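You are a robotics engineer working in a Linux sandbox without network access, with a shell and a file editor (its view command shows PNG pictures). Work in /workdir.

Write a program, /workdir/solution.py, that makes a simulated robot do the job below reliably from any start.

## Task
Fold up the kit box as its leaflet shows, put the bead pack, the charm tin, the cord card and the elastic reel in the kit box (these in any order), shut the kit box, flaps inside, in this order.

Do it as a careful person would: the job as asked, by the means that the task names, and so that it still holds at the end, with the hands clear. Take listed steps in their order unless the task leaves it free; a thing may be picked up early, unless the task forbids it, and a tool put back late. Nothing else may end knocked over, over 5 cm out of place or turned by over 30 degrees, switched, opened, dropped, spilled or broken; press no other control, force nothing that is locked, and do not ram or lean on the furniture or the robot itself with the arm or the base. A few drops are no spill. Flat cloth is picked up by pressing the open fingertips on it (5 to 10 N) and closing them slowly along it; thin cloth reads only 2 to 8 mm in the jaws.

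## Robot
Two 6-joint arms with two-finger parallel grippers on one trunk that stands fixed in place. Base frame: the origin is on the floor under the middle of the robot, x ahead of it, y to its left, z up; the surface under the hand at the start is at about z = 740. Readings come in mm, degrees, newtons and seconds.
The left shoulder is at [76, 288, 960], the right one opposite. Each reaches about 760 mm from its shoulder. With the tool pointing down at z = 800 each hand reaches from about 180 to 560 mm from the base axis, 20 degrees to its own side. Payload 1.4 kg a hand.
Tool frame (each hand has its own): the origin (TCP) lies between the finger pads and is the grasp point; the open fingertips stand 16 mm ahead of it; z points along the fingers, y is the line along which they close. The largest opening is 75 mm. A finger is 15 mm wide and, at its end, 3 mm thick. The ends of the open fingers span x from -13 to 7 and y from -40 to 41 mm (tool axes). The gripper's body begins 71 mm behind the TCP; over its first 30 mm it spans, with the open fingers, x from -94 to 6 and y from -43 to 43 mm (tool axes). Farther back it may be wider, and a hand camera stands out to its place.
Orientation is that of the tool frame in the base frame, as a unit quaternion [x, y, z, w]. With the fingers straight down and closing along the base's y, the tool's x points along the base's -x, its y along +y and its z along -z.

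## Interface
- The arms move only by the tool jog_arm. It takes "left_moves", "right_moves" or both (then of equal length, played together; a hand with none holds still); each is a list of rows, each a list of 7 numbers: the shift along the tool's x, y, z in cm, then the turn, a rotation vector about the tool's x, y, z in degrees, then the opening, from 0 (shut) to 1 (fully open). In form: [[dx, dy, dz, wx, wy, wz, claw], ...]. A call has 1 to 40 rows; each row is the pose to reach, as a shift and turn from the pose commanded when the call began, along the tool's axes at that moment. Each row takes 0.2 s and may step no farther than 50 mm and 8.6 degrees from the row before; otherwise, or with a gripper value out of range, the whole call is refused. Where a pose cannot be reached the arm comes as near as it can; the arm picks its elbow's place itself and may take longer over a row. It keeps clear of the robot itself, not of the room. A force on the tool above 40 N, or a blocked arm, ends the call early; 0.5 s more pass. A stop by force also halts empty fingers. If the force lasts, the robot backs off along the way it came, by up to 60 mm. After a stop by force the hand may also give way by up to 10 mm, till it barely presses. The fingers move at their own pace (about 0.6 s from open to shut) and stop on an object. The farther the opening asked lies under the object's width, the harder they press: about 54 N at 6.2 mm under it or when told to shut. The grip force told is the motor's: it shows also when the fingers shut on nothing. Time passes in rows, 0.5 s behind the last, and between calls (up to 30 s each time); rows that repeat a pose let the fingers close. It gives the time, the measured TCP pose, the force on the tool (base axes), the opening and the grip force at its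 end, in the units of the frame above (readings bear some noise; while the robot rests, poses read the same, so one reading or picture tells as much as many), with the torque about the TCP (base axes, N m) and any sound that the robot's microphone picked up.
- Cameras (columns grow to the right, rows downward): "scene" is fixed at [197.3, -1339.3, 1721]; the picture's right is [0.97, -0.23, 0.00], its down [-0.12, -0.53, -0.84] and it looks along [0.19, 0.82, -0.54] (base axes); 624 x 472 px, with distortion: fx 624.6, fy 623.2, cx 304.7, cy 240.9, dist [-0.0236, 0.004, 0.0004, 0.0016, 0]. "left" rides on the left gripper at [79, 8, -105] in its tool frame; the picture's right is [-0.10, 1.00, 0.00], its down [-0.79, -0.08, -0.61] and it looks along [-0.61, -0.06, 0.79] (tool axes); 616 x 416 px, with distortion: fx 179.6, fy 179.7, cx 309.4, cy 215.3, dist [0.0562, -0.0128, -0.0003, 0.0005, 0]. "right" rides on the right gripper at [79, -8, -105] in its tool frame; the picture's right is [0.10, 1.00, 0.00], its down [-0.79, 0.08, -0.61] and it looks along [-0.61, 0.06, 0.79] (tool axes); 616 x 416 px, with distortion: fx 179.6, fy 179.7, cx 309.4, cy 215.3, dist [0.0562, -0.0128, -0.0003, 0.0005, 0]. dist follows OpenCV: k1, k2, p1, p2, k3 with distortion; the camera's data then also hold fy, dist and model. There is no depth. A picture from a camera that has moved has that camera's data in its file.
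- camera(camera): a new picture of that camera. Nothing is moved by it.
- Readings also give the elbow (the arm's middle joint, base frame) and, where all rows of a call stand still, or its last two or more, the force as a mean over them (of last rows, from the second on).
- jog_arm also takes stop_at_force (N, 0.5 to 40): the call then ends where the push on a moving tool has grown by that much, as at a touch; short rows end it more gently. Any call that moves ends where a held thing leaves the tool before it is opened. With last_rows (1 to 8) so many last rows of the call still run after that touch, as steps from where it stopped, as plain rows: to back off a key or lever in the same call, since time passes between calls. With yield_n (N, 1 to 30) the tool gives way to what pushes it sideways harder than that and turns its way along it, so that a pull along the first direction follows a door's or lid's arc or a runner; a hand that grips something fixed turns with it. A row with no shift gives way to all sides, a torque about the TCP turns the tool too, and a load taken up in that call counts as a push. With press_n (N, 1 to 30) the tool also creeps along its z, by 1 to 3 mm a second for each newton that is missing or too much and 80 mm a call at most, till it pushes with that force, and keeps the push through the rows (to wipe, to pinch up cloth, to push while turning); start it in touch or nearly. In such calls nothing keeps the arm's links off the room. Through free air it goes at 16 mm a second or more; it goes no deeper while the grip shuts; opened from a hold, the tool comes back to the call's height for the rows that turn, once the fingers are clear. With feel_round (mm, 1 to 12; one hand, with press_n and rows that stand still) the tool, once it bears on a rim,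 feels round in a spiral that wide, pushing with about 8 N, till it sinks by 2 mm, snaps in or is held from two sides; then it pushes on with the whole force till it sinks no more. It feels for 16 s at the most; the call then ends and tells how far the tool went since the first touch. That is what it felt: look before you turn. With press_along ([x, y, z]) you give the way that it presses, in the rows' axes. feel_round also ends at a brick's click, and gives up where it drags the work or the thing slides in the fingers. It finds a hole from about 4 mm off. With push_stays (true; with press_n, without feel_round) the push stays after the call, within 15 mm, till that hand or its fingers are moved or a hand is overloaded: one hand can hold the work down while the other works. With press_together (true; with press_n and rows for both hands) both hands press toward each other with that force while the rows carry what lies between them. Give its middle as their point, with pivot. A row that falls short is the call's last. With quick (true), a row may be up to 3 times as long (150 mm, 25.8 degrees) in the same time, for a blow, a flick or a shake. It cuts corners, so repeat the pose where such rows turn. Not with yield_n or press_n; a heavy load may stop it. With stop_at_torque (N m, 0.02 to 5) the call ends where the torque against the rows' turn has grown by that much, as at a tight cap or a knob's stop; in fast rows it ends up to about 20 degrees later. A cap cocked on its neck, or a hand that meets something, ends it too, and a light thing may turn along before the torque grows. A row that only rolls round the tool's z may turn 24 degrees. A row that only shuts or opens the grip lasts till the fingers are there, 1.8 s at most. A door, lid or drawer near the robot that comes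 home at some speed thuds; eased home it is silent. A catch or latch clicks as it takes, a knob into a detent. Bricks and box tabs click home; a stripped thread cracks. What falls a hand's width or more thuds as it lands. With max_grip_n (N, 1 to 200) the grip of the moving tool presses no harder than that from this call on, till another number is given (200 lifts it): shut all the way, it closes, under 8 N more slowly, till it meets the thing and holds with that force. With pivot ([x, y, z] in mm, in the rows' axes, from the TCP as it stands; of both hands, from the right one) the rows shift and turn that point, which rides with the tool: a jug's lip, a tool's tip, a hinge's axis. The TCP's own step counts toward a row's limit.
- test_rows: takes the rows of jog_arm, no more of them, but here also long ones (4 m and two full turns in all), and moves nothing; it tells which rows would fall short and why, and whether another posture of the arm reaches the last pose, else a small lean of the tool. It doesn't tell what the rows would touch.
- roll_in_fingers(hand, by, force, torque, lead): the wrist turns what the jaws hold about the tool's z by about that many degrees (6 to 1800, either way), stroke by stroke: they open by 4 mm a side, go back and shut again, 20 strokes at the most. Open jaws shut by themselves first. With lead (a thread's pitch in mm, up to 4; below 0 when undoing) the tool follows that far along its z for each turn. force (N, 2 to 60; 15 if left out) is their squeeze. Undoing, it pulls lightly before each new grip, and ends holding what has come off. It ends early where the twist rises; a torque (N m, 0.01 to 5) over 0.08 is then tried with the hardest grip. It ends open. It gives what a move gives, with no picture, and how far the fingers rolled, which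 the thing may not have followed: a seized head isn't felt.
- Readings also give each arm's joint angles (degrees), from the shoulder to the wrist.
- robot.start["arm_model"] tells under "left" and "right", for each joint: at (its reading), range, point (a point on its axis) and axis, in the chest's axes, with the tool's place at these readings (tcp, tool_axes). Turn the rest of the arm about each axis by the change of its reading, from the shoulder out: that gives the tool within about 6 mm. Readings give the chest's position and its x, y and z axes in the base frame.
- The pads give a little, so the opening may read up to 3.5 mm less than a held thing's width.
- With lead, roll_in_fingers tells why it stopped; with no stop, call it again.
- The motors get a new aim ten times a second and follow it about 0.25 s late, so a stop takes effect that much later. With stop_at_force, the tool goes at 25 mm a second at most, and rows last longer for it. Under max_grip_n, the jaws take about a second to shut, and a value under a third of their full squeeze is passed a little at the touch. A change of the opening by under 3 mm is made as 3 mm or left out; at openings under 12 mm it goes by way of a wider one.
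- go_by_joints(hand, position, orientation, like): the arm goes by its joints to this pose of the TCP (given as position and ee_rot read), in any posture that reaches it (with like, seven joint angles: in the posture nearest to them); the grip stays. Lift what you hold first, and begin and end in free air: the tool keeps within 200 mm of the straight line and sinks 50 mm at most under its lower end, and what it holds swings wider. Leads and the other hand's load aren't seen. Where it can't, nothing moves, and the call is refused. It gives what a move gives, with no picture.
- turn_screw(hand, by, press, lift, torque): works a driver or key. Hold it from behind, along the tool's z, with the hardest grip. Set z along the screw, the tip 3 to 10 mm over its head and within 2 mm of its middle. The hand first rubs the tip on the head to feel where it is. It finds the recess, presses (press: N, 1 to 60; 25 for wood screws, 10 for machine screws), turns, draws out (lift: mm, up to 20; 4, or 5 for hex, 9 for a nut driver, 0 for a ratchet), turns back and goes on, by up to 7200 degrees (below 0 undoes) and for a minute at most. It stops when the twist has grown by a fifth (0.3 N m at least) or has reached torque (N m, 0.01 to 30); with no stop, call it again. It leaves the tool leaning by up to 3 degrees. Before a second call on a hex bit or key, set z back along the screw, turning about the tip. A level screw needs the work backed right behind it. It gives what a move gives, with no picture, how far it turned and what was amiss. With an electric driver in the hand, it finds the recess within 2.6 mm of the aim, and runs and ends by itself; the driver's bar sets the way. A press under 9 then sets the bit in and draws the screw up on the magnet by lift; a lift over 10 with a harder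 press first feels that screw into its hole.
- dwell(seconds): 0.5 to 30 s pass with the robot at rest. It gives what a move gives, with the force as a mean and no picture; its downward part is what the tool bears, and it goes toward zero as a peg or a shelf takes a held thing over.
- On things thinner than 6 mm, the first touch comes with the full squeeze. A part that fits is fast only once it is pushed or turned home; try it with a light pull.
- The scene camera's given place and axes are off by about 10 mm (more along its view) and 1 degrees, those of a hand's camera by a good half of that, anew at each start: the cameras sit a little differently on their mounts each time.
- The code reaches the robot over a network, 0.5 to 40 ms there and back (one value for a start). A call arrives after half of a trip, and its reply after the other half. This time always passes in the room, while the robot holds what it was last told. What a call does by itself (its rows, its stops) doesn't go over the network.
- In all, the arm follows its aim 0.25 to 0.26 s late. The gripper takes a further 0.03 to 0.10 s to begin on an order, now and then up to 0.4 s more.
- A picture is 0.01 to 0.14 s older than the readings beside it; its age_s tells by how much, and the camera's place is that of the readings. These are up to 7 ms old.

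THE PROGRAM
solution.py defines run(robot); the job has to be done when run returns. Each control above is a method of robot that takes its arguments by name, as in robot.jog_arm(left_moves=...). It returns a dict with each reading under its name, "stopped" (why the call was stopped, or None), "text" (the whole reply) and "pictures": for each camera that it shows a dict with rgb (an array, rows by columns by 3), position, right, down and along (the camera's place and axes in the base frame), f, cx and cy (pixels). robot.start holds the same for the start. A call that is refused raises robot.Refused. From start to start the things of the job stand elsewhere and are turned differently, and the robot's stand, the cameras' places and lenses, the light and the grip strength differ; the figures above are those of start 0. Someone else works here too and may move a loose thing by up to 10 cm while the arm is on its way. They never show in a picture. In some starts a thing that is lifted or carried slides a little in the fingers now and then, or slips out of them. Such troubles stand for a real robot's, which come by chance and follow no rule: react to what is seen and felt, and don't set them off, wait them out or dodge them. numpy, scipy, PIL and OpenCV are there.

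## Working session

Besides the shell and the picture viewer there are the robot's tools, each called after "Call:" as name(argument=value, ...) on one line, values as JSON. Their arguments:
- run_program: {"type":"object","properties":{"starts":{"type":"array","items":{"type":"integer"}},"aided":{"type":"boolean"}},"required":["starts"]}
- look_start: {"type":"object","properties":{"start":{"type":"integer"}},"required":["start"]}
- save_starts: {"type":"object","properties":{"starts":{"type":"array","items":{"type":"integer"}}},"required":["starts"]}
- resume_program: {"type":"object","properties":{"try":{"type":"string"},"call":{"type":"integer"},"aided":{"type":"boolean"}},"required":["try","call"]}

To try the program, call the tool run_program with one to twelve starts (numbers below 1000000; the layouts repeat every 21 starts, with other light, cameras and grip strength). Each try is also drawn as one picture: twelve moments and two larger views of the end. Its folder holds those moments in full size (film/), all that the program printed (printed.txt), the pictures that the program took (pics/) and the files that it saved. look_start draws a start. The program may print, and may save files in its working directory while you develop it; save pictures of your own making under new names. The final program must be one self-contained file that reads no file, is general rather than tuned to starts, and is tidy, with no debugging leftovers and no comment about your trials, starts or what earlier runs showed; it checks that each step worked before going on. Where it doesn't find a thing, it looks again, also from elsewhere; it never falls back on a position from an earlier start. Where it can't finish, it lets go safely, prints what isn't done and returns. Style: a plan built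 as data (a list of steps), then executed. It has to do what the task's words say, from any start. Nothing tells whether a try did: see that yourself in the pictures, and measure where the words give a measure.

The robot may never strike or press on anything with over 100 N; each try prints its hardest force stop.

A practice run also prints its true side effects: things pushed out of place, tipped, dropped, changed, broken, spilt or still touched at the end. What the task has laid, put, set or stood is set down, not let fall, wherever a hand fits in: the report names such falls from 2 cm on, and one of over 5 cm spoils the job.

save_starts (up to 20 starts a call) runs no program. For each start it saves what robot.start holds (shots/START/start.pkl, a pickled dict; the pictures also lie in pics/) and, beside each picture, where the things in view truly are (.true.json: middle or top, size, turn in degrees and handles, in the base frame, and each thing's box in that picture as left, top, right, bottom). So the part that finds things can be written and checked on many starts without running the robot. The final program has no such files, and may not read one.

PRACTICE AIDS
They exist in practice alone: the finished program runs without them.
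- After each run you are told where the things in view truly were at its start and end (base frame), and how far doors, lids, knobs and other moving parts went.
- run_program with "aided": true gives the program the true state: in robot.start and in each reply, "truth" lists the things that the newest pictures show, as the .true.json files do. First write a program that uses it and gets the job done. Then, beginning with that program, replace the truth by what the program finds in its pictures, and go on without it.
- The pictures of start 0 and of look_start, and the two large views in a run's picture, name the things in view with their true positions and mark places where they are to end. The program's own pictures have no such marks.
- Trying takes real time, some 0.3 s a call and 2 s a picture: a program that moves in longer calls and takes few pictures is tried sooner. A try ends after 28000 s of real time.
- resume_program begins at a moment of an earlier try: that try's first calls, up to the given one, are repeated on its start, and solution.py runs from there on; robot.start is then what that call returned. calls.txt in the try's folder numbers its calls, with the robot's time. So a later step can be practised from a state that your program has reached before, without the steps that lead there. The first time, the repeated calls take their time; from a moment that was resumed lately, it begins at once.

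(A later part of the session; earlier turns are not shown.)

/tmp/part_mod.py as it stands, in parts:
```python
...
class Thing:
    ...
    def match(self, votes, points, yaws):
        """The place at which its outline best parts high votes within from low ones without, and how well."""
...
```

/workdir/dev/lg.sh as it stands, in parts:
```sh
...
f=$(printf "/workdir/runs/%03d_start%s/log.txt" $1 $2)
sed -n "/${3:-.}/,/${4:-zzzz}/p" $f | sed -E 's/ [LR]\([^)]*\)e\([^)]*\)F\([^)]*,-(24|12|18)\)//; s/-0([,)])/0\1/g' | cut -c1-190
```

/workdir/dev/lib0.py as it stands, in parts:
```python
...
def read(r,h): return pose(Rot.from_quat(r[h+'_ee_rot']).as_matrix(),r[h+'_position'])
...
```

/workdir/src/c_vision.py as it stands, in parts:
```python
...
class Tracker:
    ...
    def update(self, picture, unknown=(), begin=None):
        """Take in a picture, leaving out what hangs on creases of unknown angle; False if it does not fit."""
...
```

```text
truly, at the start (base frame, mm): kit box middle [394.0, 210.0, 741.0], turned 39.0 degrees; bead pack middle [288.0, -69.0, 754.0], turned -114.0 degrees; kit box inside top [393.0, 212.0, 743.0], turned 39.0 degrees; charm tin middle [352.0, -98.0, 754.0], turned -114.0 degrees; cord card middle [421.0, -129.0, 754.0], turned -114.0 degrees; elastic reel middle [489.0, -160.0, 754.0], turned -114.0 degrees; beige goods board middle [389.0, -114.0, 743.0], turned -114.0 degrees; kit box left side middle [302.0, 136.0, 741.0], turned to 0.0 degrees (shut 90.0, open 0.0); kit box left front ear middle [357.0, 68.0, 741.0], turned to -0.0 degrees (shut 90.0, open 0.0); kit box left back ear middle [249.0, 203.0, 741.0], turned to 0.0 degrees (shut 90.0, open 0.0); kit box front wall middle [448.0, 144.0, 741.0], turned to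 -0.0 degrees (shut 90.0, open 0.0); kit box back wall middle [340.0, 277.0, 741.0], turned to -0.0 degrees (shut 90.0, open 0.0); kit box wall top middle [463.0, 124.0, 741.0], turned to -0.0 degrees (shut 90.0, open 0.0); kit box left lid wing middle [204.0, 275.0, 741.0], turned to 0.0 degrees (shut 90.0, open 0.0); kit box inner wall middle [479.0, 105.0, 741.0], turned to -0.0 degrees (shut 90.0, open 0.0); kit box lid middle [290.0, 340.0, 741.0], turned to -0.0 degrees (shut 90.0, open 0.0)
truly, at the end (base frame, mm): kit box middle [462.0, 58.0, 741.0], turned -13.0 degrees; kit box inside top [463.0, 60.0, 743.0], turned -13.0 degrees; kit box lid middle [464.0, 64.0, 781.0], turned to 94.1 degrees (shut 90.0, open 0.0); kit box wall top middle [449.0, -1.0, 785.0], turned to 82.2 degrees (shut 90.0, open 0.0); kit box front wall middle [448.0, -4.0, 763.0], turned to 89.4 degrees (shut 90.0, open 0.0); kit box inner wall middle [450.0, 2.0, 764.0], turned to 96.8 degrees (shut 90.0, open 0.0); kit box back wall middle [477.0, 121.0, 763.0], turned to 89.1 degrees (shut 90.0, open 0.0); kit box lid flap middle [450.0, 6.0, 761.0], turned to 85.9 degrees (shut 90.0, open 0.0); kit box left front ear middle [381.0, 14.0, 763.0], turned to 89.5 degrees (shut 90.0, open 0.0); kit box left back ear middle [406.0, 134.0, 763.0], turned to 89.5 degrees (shut 90.0, open 0.0); kit box left lid wing middle [374.0, 82.0, 765.0], turned to 92.5 degrees (shut 90.0, open 0.0); kit box right side middle [557.0, 37.0, 763.0], turned to 89.5 degrees (shut 90.0, open 0.0); kit box left side middle [368.0, 80.0, 763.0], turned to 89.8 degrees (shut 90.0, open 0.0); beige goods board middle [389.0, -114.0, 743.0], turned -114.0 degrees; box leaflet middle [785.0, 60.0, 873.0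], turned -89.0 degrees
truly, parts that move: kit box left side turns from 90 (shut) to 0 (open) degrees: 0 at the start, 0 to 139 on the way, 89.8 at the end; kit box left front ear turns from 90 (shut) to 0 (open) degrees: -0 at the start, -9.6 to 165.8 on the way, 89.5 at the end; kit box left back ear turns from 90 (shut) to 0 (open) degrees: 0 at the start, -9.6 to 169.7 on the way, 89.5 at the end; kit box front wall turns from 90 (shut) to 0 (open) degrees: -0 at the start, -0 to 90.9 on the way, 89.4 at the end; kit box back wall turns from 90 (shut) to 0 (open) degrees: -0 at the start, -0.8 to 90.6 on the way, 89.1 at the end; kit box wall top turns from 90 (shut) to 0 (open) degrees: -0 at the start, -0 to 97.7 on the way, 82.2 at the end; kit box left lid wing turns from 90 (shut) to 0 (open) degrees: 0 at the start, 0 to 155.3 on the way, 92.5 at the end; kit box inner wall turns from 90 (shut) to 0 (open) degrees: -0 at the start, -0 to 109.8 on the way, 96.8 at the end
put the bead pack in the box: it is gone

start 211: the program ran to its end; ended at 825 s after 515 calls; force stops 0; side effects: none; picture: runs/084_start211/film.png
truly, at the start (base frame, mm): kit box middle [422.0, 62.0, 741.0], turned -123.0 degrees; bead pack middle [338.0, -139.0, 754.0], turned -127.0 degrees; kit box inside top [423.0, 61.0, 743.0], turned -123.0 degrees; charm tin middle [393.0, -182.0, 754.0], turned -127.0 degrees; cord card middle [453.0, -227.0, 754.0], turned -127.0 degrees; elastic reel middle [512.0, -273.0, 754.0], turned -127.0 degrees; kit box front wall middle [350.0, 108.0, 741.0], turned to -0.0 degrees (shut 90.0, open 0.0); kit box wall top middle [329.0, 122.0, 741.0], turned to -0.0 degrees (shut 90.0, open 0.0); kit box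 inner wall middle [308.0, 135.0, 741.0], turned to 0.0 degrees (shut 90.0, open 0.0); kit box right front ear middle [284.0, 10.0, 741.0], turned to -0.0 degrees (shut 90.0, open 0.0); kit box right side middle [358.0, -37.0, 741.0], turned to 0.0 degrees (shut 90.0, open 0.0); kit box left front ear middle [412.0, 209.0, 741.0], turned to -0.0 degrees (shut 90.0, open 0.0); kit box left side middle [486.0, 161.0, 741.0], turned to 0.0 degrees (shut 90.0, open 0.0); beige goods board middle [425.0, -206.0, 743.0], turned -127.0 degrees; kit box back wall middle [494.0, 16.0, 741.0], turned to -0.0 degrees (shut 90.0, open 0.0); kit box right back ear middle [430.0, -83.0, 741.0], turned to 0.0 degrees (shut 90.0, open 0.0)
truly, at the end (base frame, mm): kit box middle [464.0, 37.0, 741.0], turned -17.0 degrees; kit box inside top [464.0, 39.0, 743.0], turned -17.0 degrees; kit box lid middle [465.0, 42.0, 781.0], turned to 93.3 degrees (shut 90.0, open 0.0); kit box wall top middle [445.0, -21.0, 785.0], turned to 82.1 degrees (shut 90.0, open 0.0); kit box back wall middle [483.0, 98.0, 763.0], turned to 90.0 degrees (shut 90.0, open 0.0); kit box front wall middle [444.0, -24.0, 763.0], turned to 89.4 degrees (shut 90.0, open 0.0); kit box inner wall middle [447.0, -18.0, 764.0], turned to 96.9 degrees (shut 90.0, open 0.0); kit box lid flap middle [448.0, -14.0, 761.0], turned to 86.9 degrees (shut 90.0, open 0.0); kit box left back ear middle [413.0, 117.0, 763.0], turned to 89.5 degrees (shut 90.0, open 0.0); kit box left lid wing middle [379.0, 67.0, 765.0], turned to 99.1 degrees (shut 90.0, open 0.0); kit box left front ear middle [379.0, 0.0, 763.0], turned to 89.5 degrees (shut 90.0, open 0.0); kit box left side middle [371.0, 66.0, 763.0], turned to 89.8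 degrees (shut 90.0, open 0.0); kit box right side middle [556.0, 8.0, 763.0], turned to 89.5 degrees (shut 90.0, open 0.0); beige goods board middle [425.0, -206.0, 743.0], turned -127.0 degrees; box leaflet middle [785.0, 105.0, 873.0], turned -84.0 degrees
truly, parts that move: kit box front wall turns from 90 (shut) to 0 (open) degrees: -0 at the start, -0 to 91.3 on the way, 89.4 at the end; kit box wall top turns from 90 (shut) to 0 (open) degrees: -0 at the start, -0 to 96.9 on the way, 82.1 at the end; kit box inner wall turns from 90 (shut) to 0 (open) degrees: 0 at the start, 0 to 110 on the way, 96.9 at the end; kit box right front ear turns from 90 (shut) to 0 (open) degrees: -0 at the start, -14.5 to 164.9 on the way, 89.5 at the end; kit box right side turns from 90 (shut) to 0 (open) degrees: 0 at the start, 0 to 141.3 on the way, 89.5 at the end; kit box left front ear turns from 90 (shut) to 0 (open) degrees: -0 at the start, -10.4 to 163.3 on the way, 89.5 at the end; kit box left side turns from 90 (shut) to 0 (open) degrees: 0 at the start, 0 to 139.3 on the way, 89.8 at the end; kit box back wall turns from 90 (shut) to 0 (open) degrees: -0 at the start, -0.3 to 90.6 on the way, 90 at the end

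start 219: the program ran to its end; ended at 848 s after 517 calls; force stops 0; side effects: none; picture: runs/084_start219/film.png
truly, at the start (base frame, mm): kit box middle [480.0, -1.0, 741.0], turned -26.0 degrees; bead pack middle [469.0, -234.0, 754.0], turned -99.0 degrees; kit box inside top [481.0, 1.0, 743.0], turned -26.0 degrees; charm tin middle [538.0, -244.0, 754.0], turned -99.0 degrees; cord card middle [613.0, -256.0, 754.0], turned -99.0 degrees; elastic reel middle [687.0, -267.0, 754.0], turned -99.0 degrees; kit box left side middle [374.0, 51.0, 741.0], turned to 0.0 degrees (shut 90.0, open 0.0); kit box left back ear middle [411.0, 127.0, 741.0], turned to 0.0 degrees (shut 90.0, open 0.0); kit box left front ear middle [336.0, -29.0, 741.0], turned to -0.0 degrees (shut 90.0, open 0.0); kit box left lid wing middle [456.0, 198.0, 741.0], turned to 0.0 degrees (shut 90.0, open 0.0); kit box inner wall middle [422.0, -122.0, 741.0], turned to 0.0 degrees (shut 90.0, open 0.0); kit box back wall middle [517.0, 77.0, 741.0], turned to -0.0 degrees (shut 90.0, open 0.0); kit box front wall middle [443.0, -78.0, 741.0], turned to -0.0 degrees (shut 90.0, open 0.0); kit box wall top middle [432.0, -100.0, 741.0], turned to -0.0 degrees (shut 90.0, open 0.0); beige goods board middle [578.0, -251.0, 743.0], turned -99.0 degrees; kit box lid middle [552.0, 149.0, 741.0], turned to -0.0 degrees (shut 90.0, open 0.0)
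truly, at the end (base frame, mm): kit box middle [494.0, -11.0, 741.0], turned -22.0 degrees; kit box inside top [494.0, -9.0, 743.0], turned -22.0 degrees; kit box wall top middle [470.0, -67.0, 785.0], turned to 83.9 degrees (shut 90.0, open 0.0); kit box lid middle [496.0, -5.0, 781.0], turned to 94.8 degrees (shut 90.0, open 0.0); kit box front wall middle [469.0, -70.0, 763.0], turned to 89.3 degrees (shut 90.0, open 0.0); kit box inner wall middle [472.0, -64.0, 764.0], turned to 95.1 degrees (shut 90.0, open 0.0); kit box lid flap middle [473.0, -60.0, 761.0], turned to 84.9 degrees (shut 90.0, open 0.0); kit box back wall middle [518.0, 49.0, 763.0], turned to 88.4 degrees (shut 90.0, open 0.0); kit box left lid wing middle [412.0, 28.0, 765.0], turned to 97.4 degrees (shut 90.0, open 0.0); kit box left back ear middle [450.0, 73.0, 763.0], turned to 89.4 degrees (shut 90.0, open 0.0); kit box left side middle [404.0, 26.0, 763.0], turned to 90.3 degrees (shut 90.0, open 0.0); kit box right side middle [583.0, -48.0, 763.0], turned to 89.6 degrees (shut 90.0, open 0.0); beige goods board middle [579.0, -251.0, 743.0], turned -99.0 degrees; box leaflet middle [890.0, 98.0, 873.0], turned -75.0 degrees
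truly, parts that move: kit box left side turns from 90 (shut) to 0 (open) degrees: 0 at the start, 0 to 139.6 on the way, 90.3 at the end; kit box left back ear turns from 90 (shut) to 0 (open) degrees: 0 at the start, -10.9 to 170.1 on the way, 89.4 at the end; kit box left front ear turns from 90 (shut) to 0 (open) degrees: -0 at the start, -10.9 to 165.3 on the way, 89.6 at the end; kit box left lid wing turns from 90 (shut) to 0 (open) degrees: 0 at the start, 0 to 163 on the way, 97.4 at the end; kit box inner wall turns from 90 (shut) to 0 (open) degrees: 0 at the start, 0 to 109.8 on the way, 95.1 at the end; kit box back wall turns from 90 (shut) to 0 (open) degrees: -0 at the start, -0.3 to 90.6 on the way, 88.4 at the end; kit box front wall turns from 90 (shut) to 0 (open) degrees: -0 at the start, -0 to 91.5 on the way, 89.3 at the end; kit box wall top turns from 90 (shut) to 0 (open) degrees: -0 at the start, -0 to 98.5 on the way, 83.9 at the end
```

```bash
cd /workdir && cp dev/bak/solution083.py solution.py
sed -n '/^class RaiseLid/,/^class Pack/p;/^class Shut/,/^PLAN/p' src/i_steps.py; grep -n "== 10\|== 15\|== end\|FAILED" runs/084_start190/log.txt runs/084_start205/log.txt | cut -c1-110
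```

```text
class RaiseLid(Step):
    """Lift the lid by its flap, so that it stays far enough off the table for a hand to get behind it."""
    title, result, SLOPE = "raise the lid", {"back wall": 37, "lid": 3}, 88
    ranges = {"back wall": np.arange(0, 57, 4), "lid": np.arange(-4, 33, 4)}

    def find_teams(self):
        workers = parts("left", on_flap, [(0,), (45,), (self.SLOPE,)], (0, -35, 35), (25, 36, 10), (1,), gap=34)
        upright = np.vstack([self.card(), self.card(also={"back wall": 80, "lid": 15})])
        spots = parts("right", pressing, [()], [(35, 8), (0, 0), (0, 18)], (270, 235), (32, 20), (6, 15, 32), (-1,),
                      push=-9 * Z)
        return pairs(workers, clear_of(upright, spots))

    def perform(self, job, worker, holder):
        arms, hand = job.arms, worker.hand
        stroke = partial(worker.stroke, flap=job.tracker.angles["flap"])
        begin = job.tracker.angles["back wall"] + job.tracker.angles["lid"]

        def contact(slope):
            return tip_of(stroke(slope)), unit(tip_of(stroke(slope + 2)) - tip_of(stroke(slope - 2)))

        job.approach({hand: stroke(begin, out=45), holder.hand: holder.stroke()}, gap={hand: 34})
        job.hold(holder, 10)
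        arms.go({hand: stroke(begin, out=45)})
        arms.go({hand: stroke(begin)}, mm=12)
        job.grip(hand, stroke(begin), "flap")
        job.follow(hand, stroke, contact, lambda slope: 2.0, begin, self.SLOPE, step=15)
        arms.wait(5)
        job.braced(hand, [stroke(slope) for slope in (75, 60, 45)], np.zeros(3), mm=20)
        arms.go({hand: stroke(45)}, gap={hand: 40}, hold=2)
        arms.go({hand: stroke(45, out=50)})
        job.tracker.expect_angles(self.result)
        angles = job.review(self.ranges)
        if angles["back wall"] < 22:
            raise Failed("the back wall does not stay up")


class Pack(Step):
class Shut(Step):
    """Push the lid over, steer its flap behind the front wall with a finger, and press it down."""
    title, result = "shut the box", {"back wall": 90, "lid": 90, "flap": 90}
    ranges = {"back wall": np.arange(26, 95, 4), "lid": np.arange(0, 101, 4)}
    RADIUS, SPRUNG = 60.0, {"back wall": 50, "lid": 48, "flap": 58}     # where it is pushed; how it stands if let go

    def find_teams(self):
        pushers = parts("left", on_lid, [(37, 3, self.RADIUS, 60, 20), (90, 40, self.RADIUS, 40),
                                         (90, 65, self.RADIUS, 35), (90, 90, self.RADIUS, 35)], (15, 28, 0), (1,))
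        guides = parts("right", before_box, [(-45, 43, 60), (-45, 43, 60), (-96, 59, 13), (-50, 51, 13)],
                       (14, 22, 30), (-1,))
        return pairs(pushers, guides)

    def take_stock(self, job):
        angles = job.review(self.ranges)
        return angles["back wall"] + angles["lid"] >= 174

    @staticmethod
    def tuck(job, stroke, front, depth):
        """Sweep the flap in with the right finger and slide it down that finger; gives whether the lid went home."""
        arms, steer = job.arms, partial(job.steer, most=(4, 7, 9))
        arms.go({"right": front(-98, 59, 13)}, mm=12)
        arms.go({"left": stroke(157)}, push={"left": (0, -1, -2)}, mm=5)
        steer({"left": stroke(159), "right": front(-94, 59, 13)}, 2)
        for y, z, more in ((-78, 59, 0), (-72, 56, 0.4), (-66, 54, 0.6), (-60, 52, 0.6), (-55, 51, 0.5)):
            steer({"left": stroke(158), "right": front(y, z, 13)}, ahead={"right": more * Y})
        for _ in range(5):
            steer({"right": front(depth - 50, 51, 13)})
            if arms.tip("right")[1] > depth - 53:
                break
        for raised in (162, 166, 169, 171, 171, 171):
            steer({"left": stroke(raised), "right": front(depth - 51, 51, 13)})
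            if arms.tip("right")[1] < -59:
                break
            if arms.tip("left")[2] < 62.5:
                arms.go({"left": stroke(174), "right": front(-80, 56, 13)}, push={"left": (0, -2, -5)}, mm=8)
                steer({"left": stroke(179)}, 3, most=(2, 2.5, 8))
                return arms.tip("left")[2] < 50.5
        return False

    def perform(self, job, pusher, guide):
        arms, tracker, front = job.arms, job.tracker, guide.stroke
        wall, lid = tracker.angles["back wall"], tracker.angles["lid"]

        def stroke(raised, off=0.0):
            back = min(raised - lid, 91)
            return pusher.stroke(back, raised - back, self.RADIUS, np.interp(raised, [45, 140], [60, 35]), off)

        def contact(raised):
            return tip_of(stroke(raised)), unit(tip_of(stroke(raised + 4)) - tip_of(stroke(raised - 4)))

        behind = stroke(wall + lid, 14)
        job.approach({"left": shift(y=85) @ behind, "right": front(-45, 43, 60)})
        arms.go({"left": shift(y=70, z=25) @ behind, "right": front(-45, 52, 60)})
        arms.go({"right": front(-45, 43, 60)}, push={"right": (0, 1, -12)}, mm=5, hold=2)
        arms.go({"left": behind}, mm=15)
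        tracker.expect_angles(self.SPRUNG)
        if job.follow("left", stroke, contact, lambda raised: 2.0, wall + lid, 153, step=15) < 145:
            raise Failed("the wings do not go in")
        arms.go({"left": stroke(154), "right": front(-45, 48, 60)}, push={"left": (0, -1.2, -2.5)})
        job.steer({"left": stroke(154), "right": front(-47, 54, 60)}, 2)
        arms.go({"right": [front(-75, 60, 60), front(-100, 64, 45)]}, mm=12, push={"right": arms.push("right")})
        if not any(self.tuck(job, stroke, front, depth) for depth in (0, 2, 4)):
            raise Failed("the flap does not go in")
        job.ease("left")
        tracker.expect_angles(self.result)
        try:
            if not self.take_stock(job):
                raise Failed("the lid stands open")
        except Failed:
            tracker.expect_angles(self.SPRUNG)
            raise


PLAN = [
runs/084_start190/log.txt:218:   FAILED it stands at -8 degrees
runs/084_start190/log.txt:415:== 10 raise the lid @403 641s real 1535s
runs/084_start190/log.txt:450:   FAILED the back wall does not stay up
runs/084_start190/log.txt:477:   FAILED the back wall does not stay up
runs/084_start190/log.txt:503:   FAILED the back wall does not stay up
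runs/084_start190/log.txt:529:   FAILED the back wall does not stay up
runs/084_start190/log.txt:555:   FAILED the back wall does not stay up
runs/084_start190/log.txt:556:   FAILED 5 tries did not do it
runs/084_start190/log.txt:560:== end @540 848s real 2038s {'wt': 80.9, 'fw': 89.4, 'iw': 98.0, 'rfe': 89.8, 'R
runs/084_start205/log.txt:30:   FAILED a pose was out of reach
runs/084_start205/log.txt:47:   FAILED a pose was out of reach
runs/084_start205/log.txt:171:   FAILED it stands at 3 degrees
runs/084_start205/log.txt:549:== 10 raise the lid @535 837s real 1950s
runs/084_start205/log.txt:670:== 15 shut the box @642 1007s real 2298s
runs/084_start205/log.txt:739:   FAILED the flap does not go in
runs/084_start205/log.txt:749:== end @719 1097s real 2514s {'fw': 89.3, 'wt': 83.8, 'iw': 95.2, 'rfe': 89.5, '
```

```bash
cd /workdir && sed -n '/^def on_side/,$p' src/g_strokes.py
```

```text
def on_side(hand, camera, along, pitch, out=0.0):
    """Fingers astride a side that stands."""
    return reach((SIGN[hand] * (96.5 + out), along, 19), facing(camera, pitch))


def front_contact(along, stage):
    """Where and which way to push the inner wall: up to stage 90 the front rises, then it rolls in."""
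    wall, top = min(stage, 90), np.interp(stage, [90, 115, 195, 270], [90, 104, 180, 171])
    ahead = partial(radial, "front wall")
    way, radius = ahead(stage + 90), np.interp(stage, [10, 70, 100], [24, 30, 33])
    point = (along, -64, HALF_CARD) + 43 * ahead(wall) + 7 * ahead(min(stage, top)) + radius * ahead(stage)
    return point - np.interp(wall, [10, 55], [15, 3]) * way, way


def front_force(stage):
    return np.interp(stage, [100, 120, 190, 215], [2.5, 5, 5, 8])


def front_lean(stage):
    return np.interp(stage, [50, 90, 135, 180, 225], [50, 35, 30, 15, 0])


def front_gap(stage):
    """The opening that keeps the outer finger behind the front wall while the inner one rolls."""
    return np.interp(stage, [40, 85, 150, 180, 210, 250], [0, 44, 50, 43, 39, 22]) * (stage > 52)


def at_front(side, along, pitch, stage):
    R = turn(Y, side * pitch * np.clip((stage - 50) / 80, 0, 1)) @ attitude(270, front_lean(stage), 0, side)
    return reach(front_contact(along, stage)[0] + 2.5 * R[:, 0], R, -side * (front_gap(stage) / 2 + HALF_CARD))


def round_front(side, along, pitch, stage, wall=90.0, spare=0.0):
    """Jaws round a curled front, and their opening: one fingertip is behind the wall, one on the inner wall."""
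    def outer(angle):
        return (along, -64, HALF_CARD) + 28 * radial("front wall", angle) - 2 * radial("front wall", angle + 90)

    span = front_contact(along, stage)[0] - outer(90)
    gap = min(norm(span) + spare, OPENING)
    R = turn(Y, side * pitch) @ attitude(270, np.clip(bearing(*span[1:]), 0, 48), 0, side)
    return reach(outer(wall), R, side * gap / 2), gap


def on_flap(along, pitch, side, slope, flap=52.0, out=0.0):
    """Fingers astride the flap while the lid is lifted to a slope, which bends mostly the back wall's crease."""
    lid, flap = np.interp(slope, [0, 22, 100], [0, 10, 15]), flap - np.interp(slope, [50, 85], [0, 12])
    place = fold({"back wall": slope - lid, "lid": lid, "flap": flap})["flap"]
    return reach(apply(place, (along, 241 + out, HALF_CARD)), attitude(90, 90 - slope - flap, pitch, side))


def on_lid(pitch, side, wall, lid, radius, lean, off=0.0):
    """Shut fingers on the lid's outer face, or off it, while the back wall and the lid stand at these angles."""
    point = apply(fold({"back wall": wall, "lid": lid})["lid"], (0, 107 + radius, -off))
    return reach(point, attitude(90, lean, pitch, side))


def before_box(pitch, side, y, z, lean):
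    """Shut fingers that lean away from the box's front."""
    return reach((0, y, z), attitude(270, lean, pitch, side))


def grasp(camera, pitch, point=(0, 0), foot=0.0):
    """Fingers round a good that stands at a point."""
    offset = (9 * sin(pitch - 21) - 5) * np.array([cos(camera), sin(camera)])
    return reach([*(point - offset), foot + 3.5], facing(camera, pitch))


def side_grips():
    """Ways to slide the box by its left side without touching the ears."""
    ears = card_points({"left side": 90, "left front ear": 90, "left back ear": 90}, ["left side"])
    grips = parts("left", on_side, [()], ["left"], (270, 90), (10, -15), (10, -15, 30), gap=48)
    return [(part,) for part in clear_of(ears, grips, 11)]


def flat_grips():
    """Ways to slide the flat blank under two fingertips, pressed on its ears or wings."""
    spots = [np.array([s * x, y]) for s in (-1, 1) for x, y in ((118, -86), (118, 86), (108, 178))]
    teams = []
    for toward in range(0, 360, 45):
        lefts, rights = ([parts(hand, pressing, [()], [spot], [way], [12], [24], [side])[0] for spot in spots]
                         for hand, way, side in (("left", toward, 1), ("right", toward + 180, -1)))
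        teams += [(lefts[i], rights[j]) for i, j in itertools.permutations(range(len(spots)), 2)
                  if (spots[i] - spots[j]) @ (cos(toward), sin(toward)) > 130]
    return teams
```

```bash
cd /workdir && sed -n 405,478p runs/084_start190/log.txt | grep -v get_in_st | sed -E 's/-0([,)])/0\1/g; s/ p[0-9]+\// /' | cut -c1-150
```

```text
394 stroke/grip L(85,184,3)e(-3,4,0)F(-3,0,-21)g68G14
395 stroke/grip L(77,183,10)e(-7,3,0)F(-3,0,-21)g52 rw=76
396 stroke/grip L(69,183,14)e(-5,3,0)F(-3,0,-21)g42 rw=103
397 stroke L(56,183,9)e(-3,3,3)F(-3,0,-21)g13 rw=165
398 stroke/wait L(56,183,9)e(-3,3,3)F(-3,0,-21)g13
399 stroke L(59,184,9)e(0,4,3)F(0,0,-8)g14
400 stroke L(89,184,23)e(2,4,3)F(0,0,-4)g75 rw=99
401 p1769 L(93,180,87)e(0,0,-1)g75
   look@403 ok n2 fit166,191 place(502,9,72) off(0,0,0;-0.9)
   scanned rw=99(99)
== 10 raise the lid @403 641s real 1535s
   slide 502,9,72 -> 457,39,-18 of 457,39,-18 [('left', 90, 10, 30)]
404 approach/rise L(94,181,105)e(1,1,1)g75
405 approach/travel L(-94,10,105)e(3,0,2)g48 R(-341,48,201)e(-1,4,2)g29
   look@406 ok n1 fit129,171 place(502,8,72) off(1,0,0;-0.3)
407 carry/pinch L(-95,11,21)e(2,1,2)g48
408 pinch/grip L(-94,11,19)e(3,1,0)g2G52 box(3,1,0;1;t0)
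409 make_read/carry L(24,152,21)e(-2,3,0)g2G52 box(11,55,1;-89;t1)
410 make_read/carry L(-100,9,20)e(-4,-1,1)g2G51 box(-2,-3,1;0;t1)
411 make_read/carry L(-100,9,19)e(-4,-1,0)g24 box(-2,-3,0;0;t0)
412 make_read/rise L(-101,10,103)e(0,1,0)g24 box(-2,-3,0;0;t0)
   look@413 ok n1 fit146,190 place(454,38,-18) off(0,-2,0;0.0)
   team@413 [('l', [-35, 36, 1]), ('r', [[35, 8], 270, 32, 6, -1])] margin 10
414 approach/travel L(-34,257,103)e(1,-1,-1)g34 R(34,5,102)e(-1,-3,-1)
   look@416 ok n2 fit89,110 place(454,37,-18) off(0,1,0;0.2)
417 hold R(35,9,15)e(0,1,3)
418 hold R(32,6,4)e(-3,-2,3)F(0,0,-2)
419 hold R(33,6,4)e(-2,-2,3)F(0,0,-6)
420 hold R(33,7,5)e(-2,-1,4)F(0,0,-10)
421 p2011 L(-36,254,52)e(-1,-3,-2)g34 R(33,6,5)e(-2,-2,4)F(0,0,-10)
422 p2012 L(-37,232,14)e(-2,-1,-1)g34 R(33,7,5)e(-2,-1,4)F(0,0,-10)
423 grip L(-38,232,14)e(-3,-2,-1)g2G52 R(33,6,5)e(-2,-2,4)F(0,0,-10)
424 follow L(-36,224,55)e(-1,-1,1)F(0,0,2)g2G52 R(33,7,5)e(-2,-1,4)F(0,0,-10) bw=9 lid=7
425 follow L(-36,204,93)e(-1,-2,0)F(0,-1,2)g2G52 R(33,7,5)e(-2,-1,4)F(0,0,-10) RS=88 bw=14 lid=20 flap=56
426 follow L(-36,172,124)e(-1,-5,-3)F(0,-1,2)g2G52 R(33,8,5)e(-2,0,4)F(0,1,-10) rbe=73 lid=39 flap=50
427 follow L(-36,131,144)e(-1,-9,-9)F(0,-1,1)g2G52 R(33,9,6)e(-2,1,4)F(0,1,-10) bw=17 lid=57 flap=39
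428 follow L(-38,94,154)e(-3,-3,-15)F(0,-1,2)g2G52 R(32,8,8)e(-3,0,7)F(0,0,-10) bw=19 rbe=75 lid=69 flap=34 box(-1,1,2;1;t2)
429 follow L(-38,70,159)e(-3,1,-14)F(0,-2,3)g2G52 R(32,8,11)e(-3,0,9)F(0,1,-10) bw=22 rbe=77 lid=75 flap=32 box(-1,1,5;1;t4)
430 wait L(-38,68,161)e(-3,-1,-11)F(0,-2,3)g2G52 R(32,8,5)e(-3,0,4)F(0,1,-10) bw=45 rbe=85 lid=53 flap=35
431 p2016 L(-37,176,124)e(-2,-4,-1)g2G52 R(33,9,5)e(-2,1,4)F(0,0,-10) bw=18 lid=35 flap=51
432 p2017 L(-37,176,124)e(-2,-4,0)g40 R(33,9,5)e(-2,1,4)F(0,0,-10)
433 p2018 L(-36,168,173)e(-1,-1,0)g40 R(33,9,5)e(-2,1,4)F(0,0,-10)
434 review/rise L(-38,167,193)e(-2,-1,0)g40 R(35,9,191)e(2,0,-2) box(-3,-1,-1;0;t0)
   look@436 ok n2 fit63,75 place(454,39,-18) off(-2,-3,-1;-0.2)
   scanned bw=20(18) lid=32(34)
   FAILED the back wall does not stay up
437 let_go L(-36,167,196)e(-1,0,3)g75 R(34,4,190)e(0,-1,-1)
438 let_go/rise L(-38,168,197)e(-2,0,0)g75 R(34,3,195)e(0,-1,-2)
   look@442 ok n2 fit95,110 place(454,39,-18) off(0,0,0;0.1)
   scanned bw=20(18) lid=32(34)
   team@442 [('l', [-35, 36, 1]), ('r', [[35, 8], 270, 32, 6, -1])] margin 9
443 approach/travel L(-37,151,194)e(-2,1,-3)g34 R(36,7,197)e(1,-1,0)
   look@445 ok n2 fit105,128 place(454,39,-18) off(0,0,0;-0.0)
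446 hold R(33,6,12)e(-2,-2,1)
447 hold R(31,4,3)e(-4,-4,1)F(0,0,-2)
448 hold R(31,4,4)e(-4,-4,2)F(0,0,-6)
449 hold R(32,5,4)e(-3,-3,3)F(0,0,-10)
450 p2011 L(-36,151,177)e(-1,1,-3)g34 R(32,5,4)e(-3,-3,3)F(0,0,-10)
451 p2012 L(-37,162,135)e(-2,-2,-2)g34 R(32,5,4)e(-3,-3,3)F(0,0,-10)
452 grip L(-37,166,136)e(-2,1,-1)g2G52 R(32,5,4)e(-3,-3,3)F(0,0,-10) bw=16 lid=38 flap=58
453 follow L(-37,127,158)e(-2,0,-1)F(0,-2,1)g2G52 R(31,5,5)e(-4,-3,3)F(0,1,-10) bw=24 lid=46 flap=49
454 follow L(-36,83,169)e(-1,-3,-2)F(0,-2,1)g2G52 R(31,6,5)e(-4,-2,3)F(0,1,-10) bw=34 lid=55 flap=40
455 follow L(-36,68,169)e(-1,-1,-3)F(0,-2,0)g2G52 R(31,6,4)e(-4,-2,3)F(0,1,-10) bw=37 lid=57
456 wait L(-36,67,169)e(-1,-2,-3)F(0,-2,0)g2G52 R(31,6,4)e(-4,-2,3)F(0,1,-10)
457 p2016 L(-36,181,125)e(-1,1,1)g2G52 R(31,6,4)e(-4,-2,3)F(0,0,-10) bw=12 lid=34 flap=58
458 p2017 L(-36,180,123)e(-1,0,-1)g40 R(31,6,4)e(-4,-2,3)F(0,0,-10)
459 p2018 L(-35,173,174)e(0,5,1)g40 R(31,6,4)e(-4,-2,3)F(0,0,-10)
460 review/rise L(-35,174,194)e(0,0,1)g40 R(30,5,192)e(-1,0,-1) box(-3,-3,0;-1;t0)
   look@462 ok n2 fit61,75 place(450,37,-19) off(0,0,0;-0.2)
   scanned bw=16(13) lid=32(34)
   FAILED the back wall does not stay up
463 let_go L(-35,177,194)e(0,1,1)g75 R(33,9,192)e(0,0,0)
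```

```bash
cd /workdir && sed -n 670,750p runs/084_start205/log.txt | grep -v get_in_st | sed -E 's/-0([,)])/0\1/g; s/ p[0-9]+\// /' | cut -c1-150
```

```text
== 15 shut the box @642 1007s real 2298s
   team@642 [('l', [15, 1]), ('r', [14, -1])] margin 11
643 approach/rise R(43,17,187)e(2,-1,-4)g54
644 approach/travel L(5,242,188)e(5,2,-3) R(-1,-46,189)e(-1,-1,-2)
   look@646 ok n2 fit105,128 place(394,147,-4) off(-1,0,0;-0.3)
647 p2223 L(1,226,82)e(1,1,4) R(-3,-46,52)e(-3,-1,0)
648 p2224 R(-3,-46,46)e(-3,-1,3)F(0,1,-9) fw=91 wt=82 iw=97
649 p2225 L(-1,156,53)e(-1,1,0) R(-4,-46,46)e(-4,-1,3)F(0,1,-9)
650 follow L(0,123,88)e(0,-5,6)F(0,-1,1) R(-3,-46,46)e(-3,-1,3)F(0,1,-9) bw=56 lid=2
651 follow L(0,100,98)e(0,3,-1)F(0,-1,0) R(-3,-46,46)e(-3,-1,3)F(0,0,-9) bw=69 lid=4
652 follow L(0,73,106)e(0,-1,2)F(0,-2,0) R(-5,-45,46)e(-5,0,3)F(0,1,-9) wt=84 iw=95 bw=83 lid=5
653 follow L(0,56,103)e(0,4,-1)F(0,-1,-1) R(-4,-45,46)e(-4,0,3)F(0,1,-9) bw=91 lid=9
654 follow L(0,43,100)e(0,3,0)F(0,-2,-1) R(-5,-45,46)e(-5,0,3)F(0,1,-9) lid=22
655 follow L(0,29,93)e(0,0,0)F(0,-3,-2) R(-5,-45,46)e(-5,0,3)F(0,2,-9) lid=37
656 follow L(0,18,83)e(0,1,1)F(0,-3,-3) R(-5,-45,46)e(-5,0,3)F(0,1,-9) lid=51
657 follow L(-1,10,70)e(-1,-1,-3)F(0,-3,-4) R(-5,-45,46)e(-5,0,3)F(0,1,-9) lid=66
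658 p2229 L(-1,10,70)e(-1,0,-2)F(0,-1,-2) R(-4,-47,45)e(-4,-2,-3)
659 steer L(-1,10,70)e(-1,0,-2)F(0,-1,-2) R(-5,-50,51)e(-5,-3,-3)F(0,1,0) flap=45
660 steer L(-1,10,70)e(-1,0,-2)F(0,-1,-1) R(-4,-50,52)e(-4,-3,-2)F(0,1,1)
661 p2231 L(-1,9,70)e(-1,-1,-2)F(0,-1,-1) R(5,-92,76)e(5,8,12)F(0,1,1) lbe=90
662 <genexpr>/tuck L(-1,9,70)e(-1,-1,-2)F(0,-1,-1) R(1,-100,58)e(1,-2,-1)
663 <genexpr>/tuck L(0,9,70)e(0,1,0)F(0,-1,-2)
664 tuck/steer L(-1,8,67)e(-1,0,0)F(0,-1,-2) R(2,-94,59)e(2,0,0)F(0,0,0) lid=69
665 tuck/steer L(-1,8,67)e(-1,0,0)F(0,-1,-2) R(2,-93,59)e(2,1,0)F(0,0,1)
666 tuck/steer L(-1,8,67)e(-1,0,-1)F(0,-1,-2) R(-1,-78,60)e(-1,0,1)F(0,0,1)
667 tuck/steer L(-1,8,68)e(-1,0,-1)F(0,-1,-2) R(-2,-77,56)e(-2,-5,0)F(0,0,0) flap=51
668 tuck/steer L(-1,8,68)e(-1,0,0)F(0,-1,-2) R(-2,-71,49)e(-2,-5,-5)F(0,2,0) flap=66
669 tuck/steer L(0,9,69)e(0,1,1)F(0,-1,-1) R(-1,-66,48)e(-1,-6,-4)F(0,3,1) flap=76
670 tuck/steer L(0,9,70)e(0,1,1)F(0,-2,-2) R(-1,-61,46)e(-1,-6,-5)F(0,4,2) lid=67 flap=86
671 tuck/steer L(0,10,73)e(0,2,4)F(0,-2,-2) R(0,-51,49)e(0,-1,-2)F(0,5,3) lid=63 flap=103
672 tuck/steer L(1,10,73)e(1,3,8)F(0,-2,-3) R(0,-49,49)e(0,2,-2)F(0,5,3) flap=105
673 tuck/steer L(1,8,69)e(1,3,9)F(0,-3,-5) R(0,-47,50)e(0,4,-1)F(0,5,4) lid=67 flap=111
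674 tuck/steer L(1,6,62)e(1,1,5)F(0,-4,-7) R(0,-50,49)e(0,1,-2)F(0,4,4) lid=74 flap=108
675 <genexpr>/tuck L(-3,3,53)e(-3,-1,0)F(0,-2,-5) R(-1,-82,53)e(-1,-2,-3) rbe=90 lid=85 flap=94 box(-2,-3,0;0;t0)
676 tuck/steer L(-2,2,52)e(-2,-1,5)F(0,-2,-5) box(-2,-3,0;0;t0)
677 tuck/steer L(-2,3,52)e(-2,-1,5)F(0,-1,-7) box(-2,-3,0;0;t0)
678 tuck/steer L(-2,3,52)e(-2,-1,5)F(0,-1,-8) box(-2,-3,0;0;t0)
679 <genexpr>/tuck L(-2,3,52)e(-2,-1,5)F(0,-1,-8) R(-1,-98,56)e(-1,0,-3) box(-2,-3,0;0;t0)
680 <genexpr>/tuck L(-5,7,68)e(-5,-2,-1)F(0,-1,-2) bw=86 lid=88 flap=90 box(-2,-3,0;0;t0)
681 tuck/steer L(-2,6,67)e(-2,-1,0)F(0,-1,-2) R(2,-92,62)e(2,2,3)F(0,0,1) box(-2,-3,0;0;t0)
682 tuck/steer L(-1,8,67)e(-1,0,-1)F(0,0,-2) R(2,-92,61)e(2,2,2)F(0,0,0) box(-2,-3,0;0;t0)
683 tuck/steer L(-1,9,67)e(-1,1,-1)F(0,0,-1) R(-2,-82,55)e(-2,-4,-4)F(0,0,0) box(-2,-3,0;0;t0)
684 tuck/steer L(1,9,69)e(1,1,0)F(0,0,-1) R(1,-70,58)e(1,2,2)F(0,0,0) box(-2,-3,0;0;t0)
685 tuck/steer L(0,8,69)e(0,-1,0)F(0,-1,-1) R(1,-63,56)e(1,3,2)F(0,1,0) box(-2,-3,0;0;t0)
686 tuck/steer L(1,9,69)e(1,1,0)F(0,-1,-1) R(0,-55,53)e(0,5,1)F(0,1,0) box(-2,-3,0;0;t0)
687 tuck/steer L(1,9,69)e(1,1,0)F(0,-1,-1) R(0,-54,50)e(0,1,-1)F(0,1,-1) box(-2,-2,0;0;t0)
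688 tuck/steer L(1,9,69)e(1,1,0)F(0,-1,-1) R(0,-49,51)e(0,-1,0)F(0,1,0) MOVED  card(-2,5) MOVED m tin(-3,3) MOVED  reel(-3,4) box(-2,3,0;1;t0)
689 tuck/steer L(0,7,64)e(0,0,-1)F(0,-1,-2) R(0,-48,52)e(0,1,1)F(0,1,0) box(-2,3,0;1;t0)
690 tuck/steer L(-5,4,58)e(-5,-2,-3)F(0,-1,-1) R(-1,-49,50)e(-1,0,-1)F(0,1,-1) box(-2,3,0;1;t0)
691 <genexpr>/tuck L(-6,3,53)e(-6,0,1)F(0,-2,-5) R(-1,-80,55)e(-1,0,-1) box(-2,3,0;1;t0)
692 tuck/steer L(-6,1,53)e(-6,-2,6)F(0,-2,-5) bw=90 lid=85 flap=94 box(-2,3,0;1;t0)
693 tuck/steer L(-6,1,52)e(-6,-2,5)F(0,-1,-7) box(-2,3,0;1;t0)
694 tuck/steer L(-6,1,52)e(-6,-2,5)F(1,-1,-8) box(-2,3,0;1;t0)
695 <genexpr>/tuck L(-6,1,52)e(-6,-2,5)F(1,-1,-8) R(-2,-99,57)e(-2,-1,-2) box(-2,3,0;1;t0)
696 <genexpr>/tuck L(-6,6,70)e(-6,-3,0)F(0,-1,-2) bw=86 lid=88 flap=90 box(-2,3,0;1;t0)
697 tuck/steer L(1,9,68)e(1,1,0)F(0,0,-2) R(1,-93,62)e(1,1,3)F(0,0,0) box(-2,3,0;1;t0)
698 tuck/steer L(1,8,67)e(1,1,0)F(0,-1,-2) R(0,-93,60)e(0,1,1) box(-2,3,0;1;t0)
699 tuck/steer L(-3,9,67)e(-3,0,-1)F(0,-1,-2) R(-1,-81,58)e(-1,-3,-1)F(0,0,0) box(-2,3,0;1;t0)
700 tuck/steer L(-2,8,68)e(-2,0,-1)F(0,-1,-2) R(1,-69,57)e(1,3,1)F(0,1,0) box(-2,3,0;1;t0)
701 tuck/steer L(-1,9,68)e(-1,0,-1)F(0,-1,-2) R(2,-60,56)e(2,6,2)F(0,1,0) box(-2,3,0;1;t0)
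702 tuck/steer L(-1,8,68)e(-1,0,0)F(0,-1,-2) R(-1,-57,52)e(-1,3,0)F(0,1,-1) box(-2,3,0;1;t0)
703 tuck/steer L(0,8,68)e(0,0,0)F(0,-1,-1) R(1,-51,52)e(1,4,1)F(0,1,-1) box(-2,3,0;1;t0)
704 tuck/steer L(0,8,68)e(0,0,0)F(0,-1,-1) R(-2,-49,49)e(-2,-3,-2)F(0,0,-1) box(-2,3,0;1;t0)
705 tuck/steer L(1,6,66)e(1,-1,1)F(0,-1,-1) R(-1,-48,49)e(-1,-1,-2)F(0,1,0) box(-2,3,0;1;t0)
706 tuck/steer L(-6,4,56)e(-6,-1,-4)F(0,-1,-2) R(-1,-47,50)e(-1,0,-1)F(0,1,0) box(-2,4,0;1;t0)
707 <genexpr>/tuck L(-7,4,53)e(-7,0,1)F(0,-2,-5) R(-1,-80,54)e(-1,0,-2) box(-2,4,0;1;t0)
708 tuck/steer L(-7,2,53)e(-7,-2,6)F(0,-2,-5) bw=89 lid=86 flap=93 box(-2,4,0;1;t0)
709 tuck/steer L(-6,1,52)e(-6,-2,5)F(1,-2,-7) box(-2,4,0;1;t0)
710 tuck/steer L(-6,1,52)e(-6,-2,5)F(1,-1,-8) box(-2,4,0;1;t0)
   FAILED the flap does not go in
711 let_go L(-6,2,56)e(0,1,4) R(-2,-82,53)e(-1,-1,-1) bw=87 lid=88 flap=90 box(-2,3,0;1;t0)
712 let_go/rise L(-9,2,223)e(-3,0,2) R(0,-82,223)e(1,0,3) box(-2,3,0;1;t0)
   look@716 ok n2 fit52,73 place(396,149,-3) off(-4,1,0;-0.2)
   scanned bw=86(87) lid=100(88)
717 <module>/let_go L(-13,1,222)e(0,-1,0) R(-2,-86,223)e(-1,-1,-1)
== end @719 1097s real 2514s {'fw': 89.3, 'wt': 83.8, 'iw': 95.2, 'rfe': 89.5, 'RS': 89.9, 'lfe': 89.5, 'LS': 89.6, 'bw': 86.6, 'rbe': 89.3, 'lid': 88
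```

```bash
cd /workdir && grep -n "rbe=\|== [0-9]" runs/084_start190/log.txt | sed -n 1,40p | sed -E 's/-0([,)])/0\1/g; s/ p[0-9]+\// /' | cut -c1-150; cat > dev/ears.py <<'E'
"back ears after their fold and when the lid is raised"
import re,glob,sys
for r in sys.argv[1:]:
    for d in sorted(glob.glob(f'runs/{int(r):03d}_start*')):
        try: L=open(d+'/log.txt').read().split('\n')
        except: continue
        st=-1;v={};out=[];mx=0;mn=99
        for l in L:
            m=re.match(r'== (\d+)',l)
            if m:
                st=int(m[1])
                if st==10: out.append(f"| at lid {v.get('lbe')},{v.get('rbe')}")
                if st==11: out.append(f"maxlid {mx} minear {mn} -> {v.get('bw')},{v.get('lid')}")
            if l[:1].isdigit():
                v.update({n:int(x) for n,x in re.findall(r' (\w+)=(-?\d+)',l)})
                if st==10: mx=max(mx,v.get('lid',0));mn=min(mn,v.get('lbe',99),v.get('rbe',99))
            if 'scanned' in l and st in(2,4): out+=re.findall(r'[lr]be=(\S+)',l)
        print(d[5:].replace('_start',':'),*out)
E
python3 dev/ears.py 81 82 84
```

```text
10:== 0 fold up the left side @14 14s real 51s
65:== 1 fold up the right side @68 112s real 266s
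113:115 stroke R(70,-5,14)e(2,-5,8)F(-3,0,-21)g17G6 rfe=-11 RS=142 rbe=-11
114:116 stroke/wait R(70,-5,13)e(1,-5,7)F(-3,0,-21)g17G5 rfe=-23 RS=144 rbe=-23
115:117 stroke R(75,-3,13)e(6,-3,6)F(0,0,-8)g17G2 rfe=-18 RS=142 rbe=-18
116:118 stroke R(101,-2,26)e(6,-2,5)F(0,0,-4)g74 rfe=-9 RS=86 rbe=-9
120:== 2 fold in the left back ear @121 188s real 449s
138:== 3 fold in the left front ear @138 208s real 499s
168:== 4 fold in the right back ear @166 254s real 621s
178:176 p1812 L(-36,-6,4)e(-1,-6,3)F(0,0,-10) R(78,91,14)e(0,0,0)F(-1,-1,0) rbe=36
179:177 p1812 L(-36,-6,4)e(-1,-6,3)F(0,0,-10) R(62,59,23)e(4,-3,-5)F(0,-1,0) rbe=108
180:178 p1812 L(-36,-6,4)e(-1,-6,3)F(0,0,-10) R(80,19,26)e(6,-5,-4)F(1,-1,0) RS=80 rbe=163
181:179 p1812 L(-36,-6,4)e(-1,-6,3)F(0,0,-10) R(94,15,27)e(5,-2,-3)F(1,0,0) RS=72 rbe=172
182:180 p1813 L(-36,-6,4)e(-1,-6,3)F(0,0,-10) R(60,70,25)e(0,1,-1) rbe=91
189:   scanned RS=70(72) rbe=88(91)
190:== 5 fold in the right front ear @188 285s real 683s
242:== 6 raise and lock the front wall @238 372s real 882s
257:252 pinch/grip L(90,31,10)e(-6,3,-9)g2G52 RS=89 rbe=69 box(-6,1,0;-1;t0)
278:273 roll/follow L(96,28,11)e(-6,3,-8)F(0,3,-11)g2G52 R(-20,-62,15)e(-3,-12,-5)F(0,-6,-7)g30G2 wt=96 fw=88 iw=62 rfe=90 lfe=90 rbe=67 box(0,-4,-1;-
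296:291 p1982 L(97,32,11)e(0,-1,0)g24 rbe=71
299:== 7 fold up the flap @294 469s real 1159s
330:== 8 fold up the left wing @323 506s real 1241s
373:== 9 fold up the right wing @364 570s real 1376s
415:== 10 raise the lid @403 641s real 1535s
439:426 follow L(-36,172,124)e(-1,-5,-3)F(0,-1,2)g2G52 R(33,8,5)e(-2,0,4)F(0,1,-10) rbe=73 lid=39 flap=50
441:428 follow L(-38,94,154)e(-3,-3,-15)F(0,-1,2)g2G52 R(32,8,8)e(-3,0,7)F(0,0,-10) bw=19 rbe=75 lid=69 flap=34 box(-1,1,2;1;t2)
442:429 follow L(-38,70,159)e(-3,1,-14)F(0,-2,3)g2G52 R(32,8,11)e(-3,0,9)F(0,1,-10) bw=22 rbe=77 lid=75 flap=32 box(-1,1,5;1;t4)
443:430 wait L(-38,68,161)e(-3,-1,-11)F(0,-2,3)g2G52 R(32,8,5)e(-3,0,4)F(0,1,-10) bw=45 rbe=85 lid=53 flap=35
081:148 88(89) 88(90) | at lid 89,89 maxlid 12 minear 89 -> 37,2
081:150 88(86) 88(89) | at lid 86,89 maxlid 12 minear 86 -> 39,2
081:151 88(90) 88(88) | at lid 90,88 maxlid 12 minear 88 -> 39,2
081:152 82(87) 88(88) | at lid 87,88 maxlid 12 minear 87 -> 37,2
081:153 82(88) 88(89) | at lid 88,89 maxlid 12 minear 88 -> 38,2
081:159 82(86) 94(87) | at lid 86,87 maxlid 12 minear 86 -> 39,2
081:160 88(90) 88(90) | at lid 90,90 maxlid 12 minear 90 -> 38,2
081:163 82(88) 88(90) | at lid 88,89 maxlid 12 minear 88 -> 38,0
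081:164 82(84) 88(89) | at lid 84,89 maxlid 12 minear 84 -> 37,0
081:165 88(89) 88(89) | at lid 90,89 maxlid 12 minear 89 -> 38,1
081:166 88(89) 88(90) | at lid 89,90 maxlid 12 minear 89 -> 38,2
081:167 82(88) 82(86) | at lid 88,87 maxlid 12 minear 86 -> 38,1
082:168 88(90) 88(90) | at lid 91,90 maxlid 12 minear 90 -> 38,1
082:169 88(89) 88(90) | at lid 89,91 maxlid 12 minear 89 -> 38,2
082:170 88(88) 88(91) | at lid 88,91 maxlid 12 minear 88 -> 38,1
082:175 88(89) 88(90) | at lid 89,90 maxlid 12 minear 89 -> 38,2
082:176 88(90) 88(90) | at lid 90,85 maxlid 12 minear 85 -> 39,2
082:177 88(89) 88(89) | at lid 89,89 maxlid 12 minear 89 -> 37,2
082:178 88(90) 94(90) | at lid 90,90 maxlid 12 minear 90 -> 39,2
082:179 88(90) 88(90) | at lid 90,90 maxlid 12 minear 90 -> 38,1
082:182 94(88) 82(89) | at lid 88,89 maxlid 12 minear 88 -> 39,2
082:183 88(89) 88(88) | at lid 89,88 maxlid 12 minear 88 -> 38,2
082:184 82(86) 88(90) | at lid 86,90 maxlid 12 minear 86 -> 38,2
082:188 88(89) 82(88) | at lid 89,88 maxlid 12 minear 88 -> 38,2
084:190 88(89) 88(91) | at lid 89,71
084:201 82(88) 88(90) | at lid 88,90 maxlid 12 minear 88 -> 37,2
084:202 88(89) 88(89) | at lid 89,89 maxlid 12 minear 89 -> 37,1
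084:203 88(88) 88(89) | at lid 88,89 maxlid 12 minear 88 -> 37,2
084:204 88(90) 88(90) | at lid 90,90 maxlid 12 minear 90 -> 37,2
084:205 82(86) 94(88) | at lid 86,88 maxlid 12 minear 86 -> 38,2
084:206 82(86) 88(89) | at lid 86,89 maxlid 12 minear 86 -> 37,2
084:207 88(88) 88(90) | at lid 88,90 maxlid 12 minear 88 -> 37,2
084:208 88(90) 88(90) | at lid 90,90 maxlid 12 minear 90 -> 38,2
084:209 88(89) 88(89) | at lid 89,89 maxlid 12 minear 89 -> 37,1
084:211 88(88) 88(90) | at lid 88,91 maxlid 12 minear 88 -> 38,2
084:219 88(89) 88(89) | at lid 89,89 maxlid 12 minear 89 -> 38,2
```

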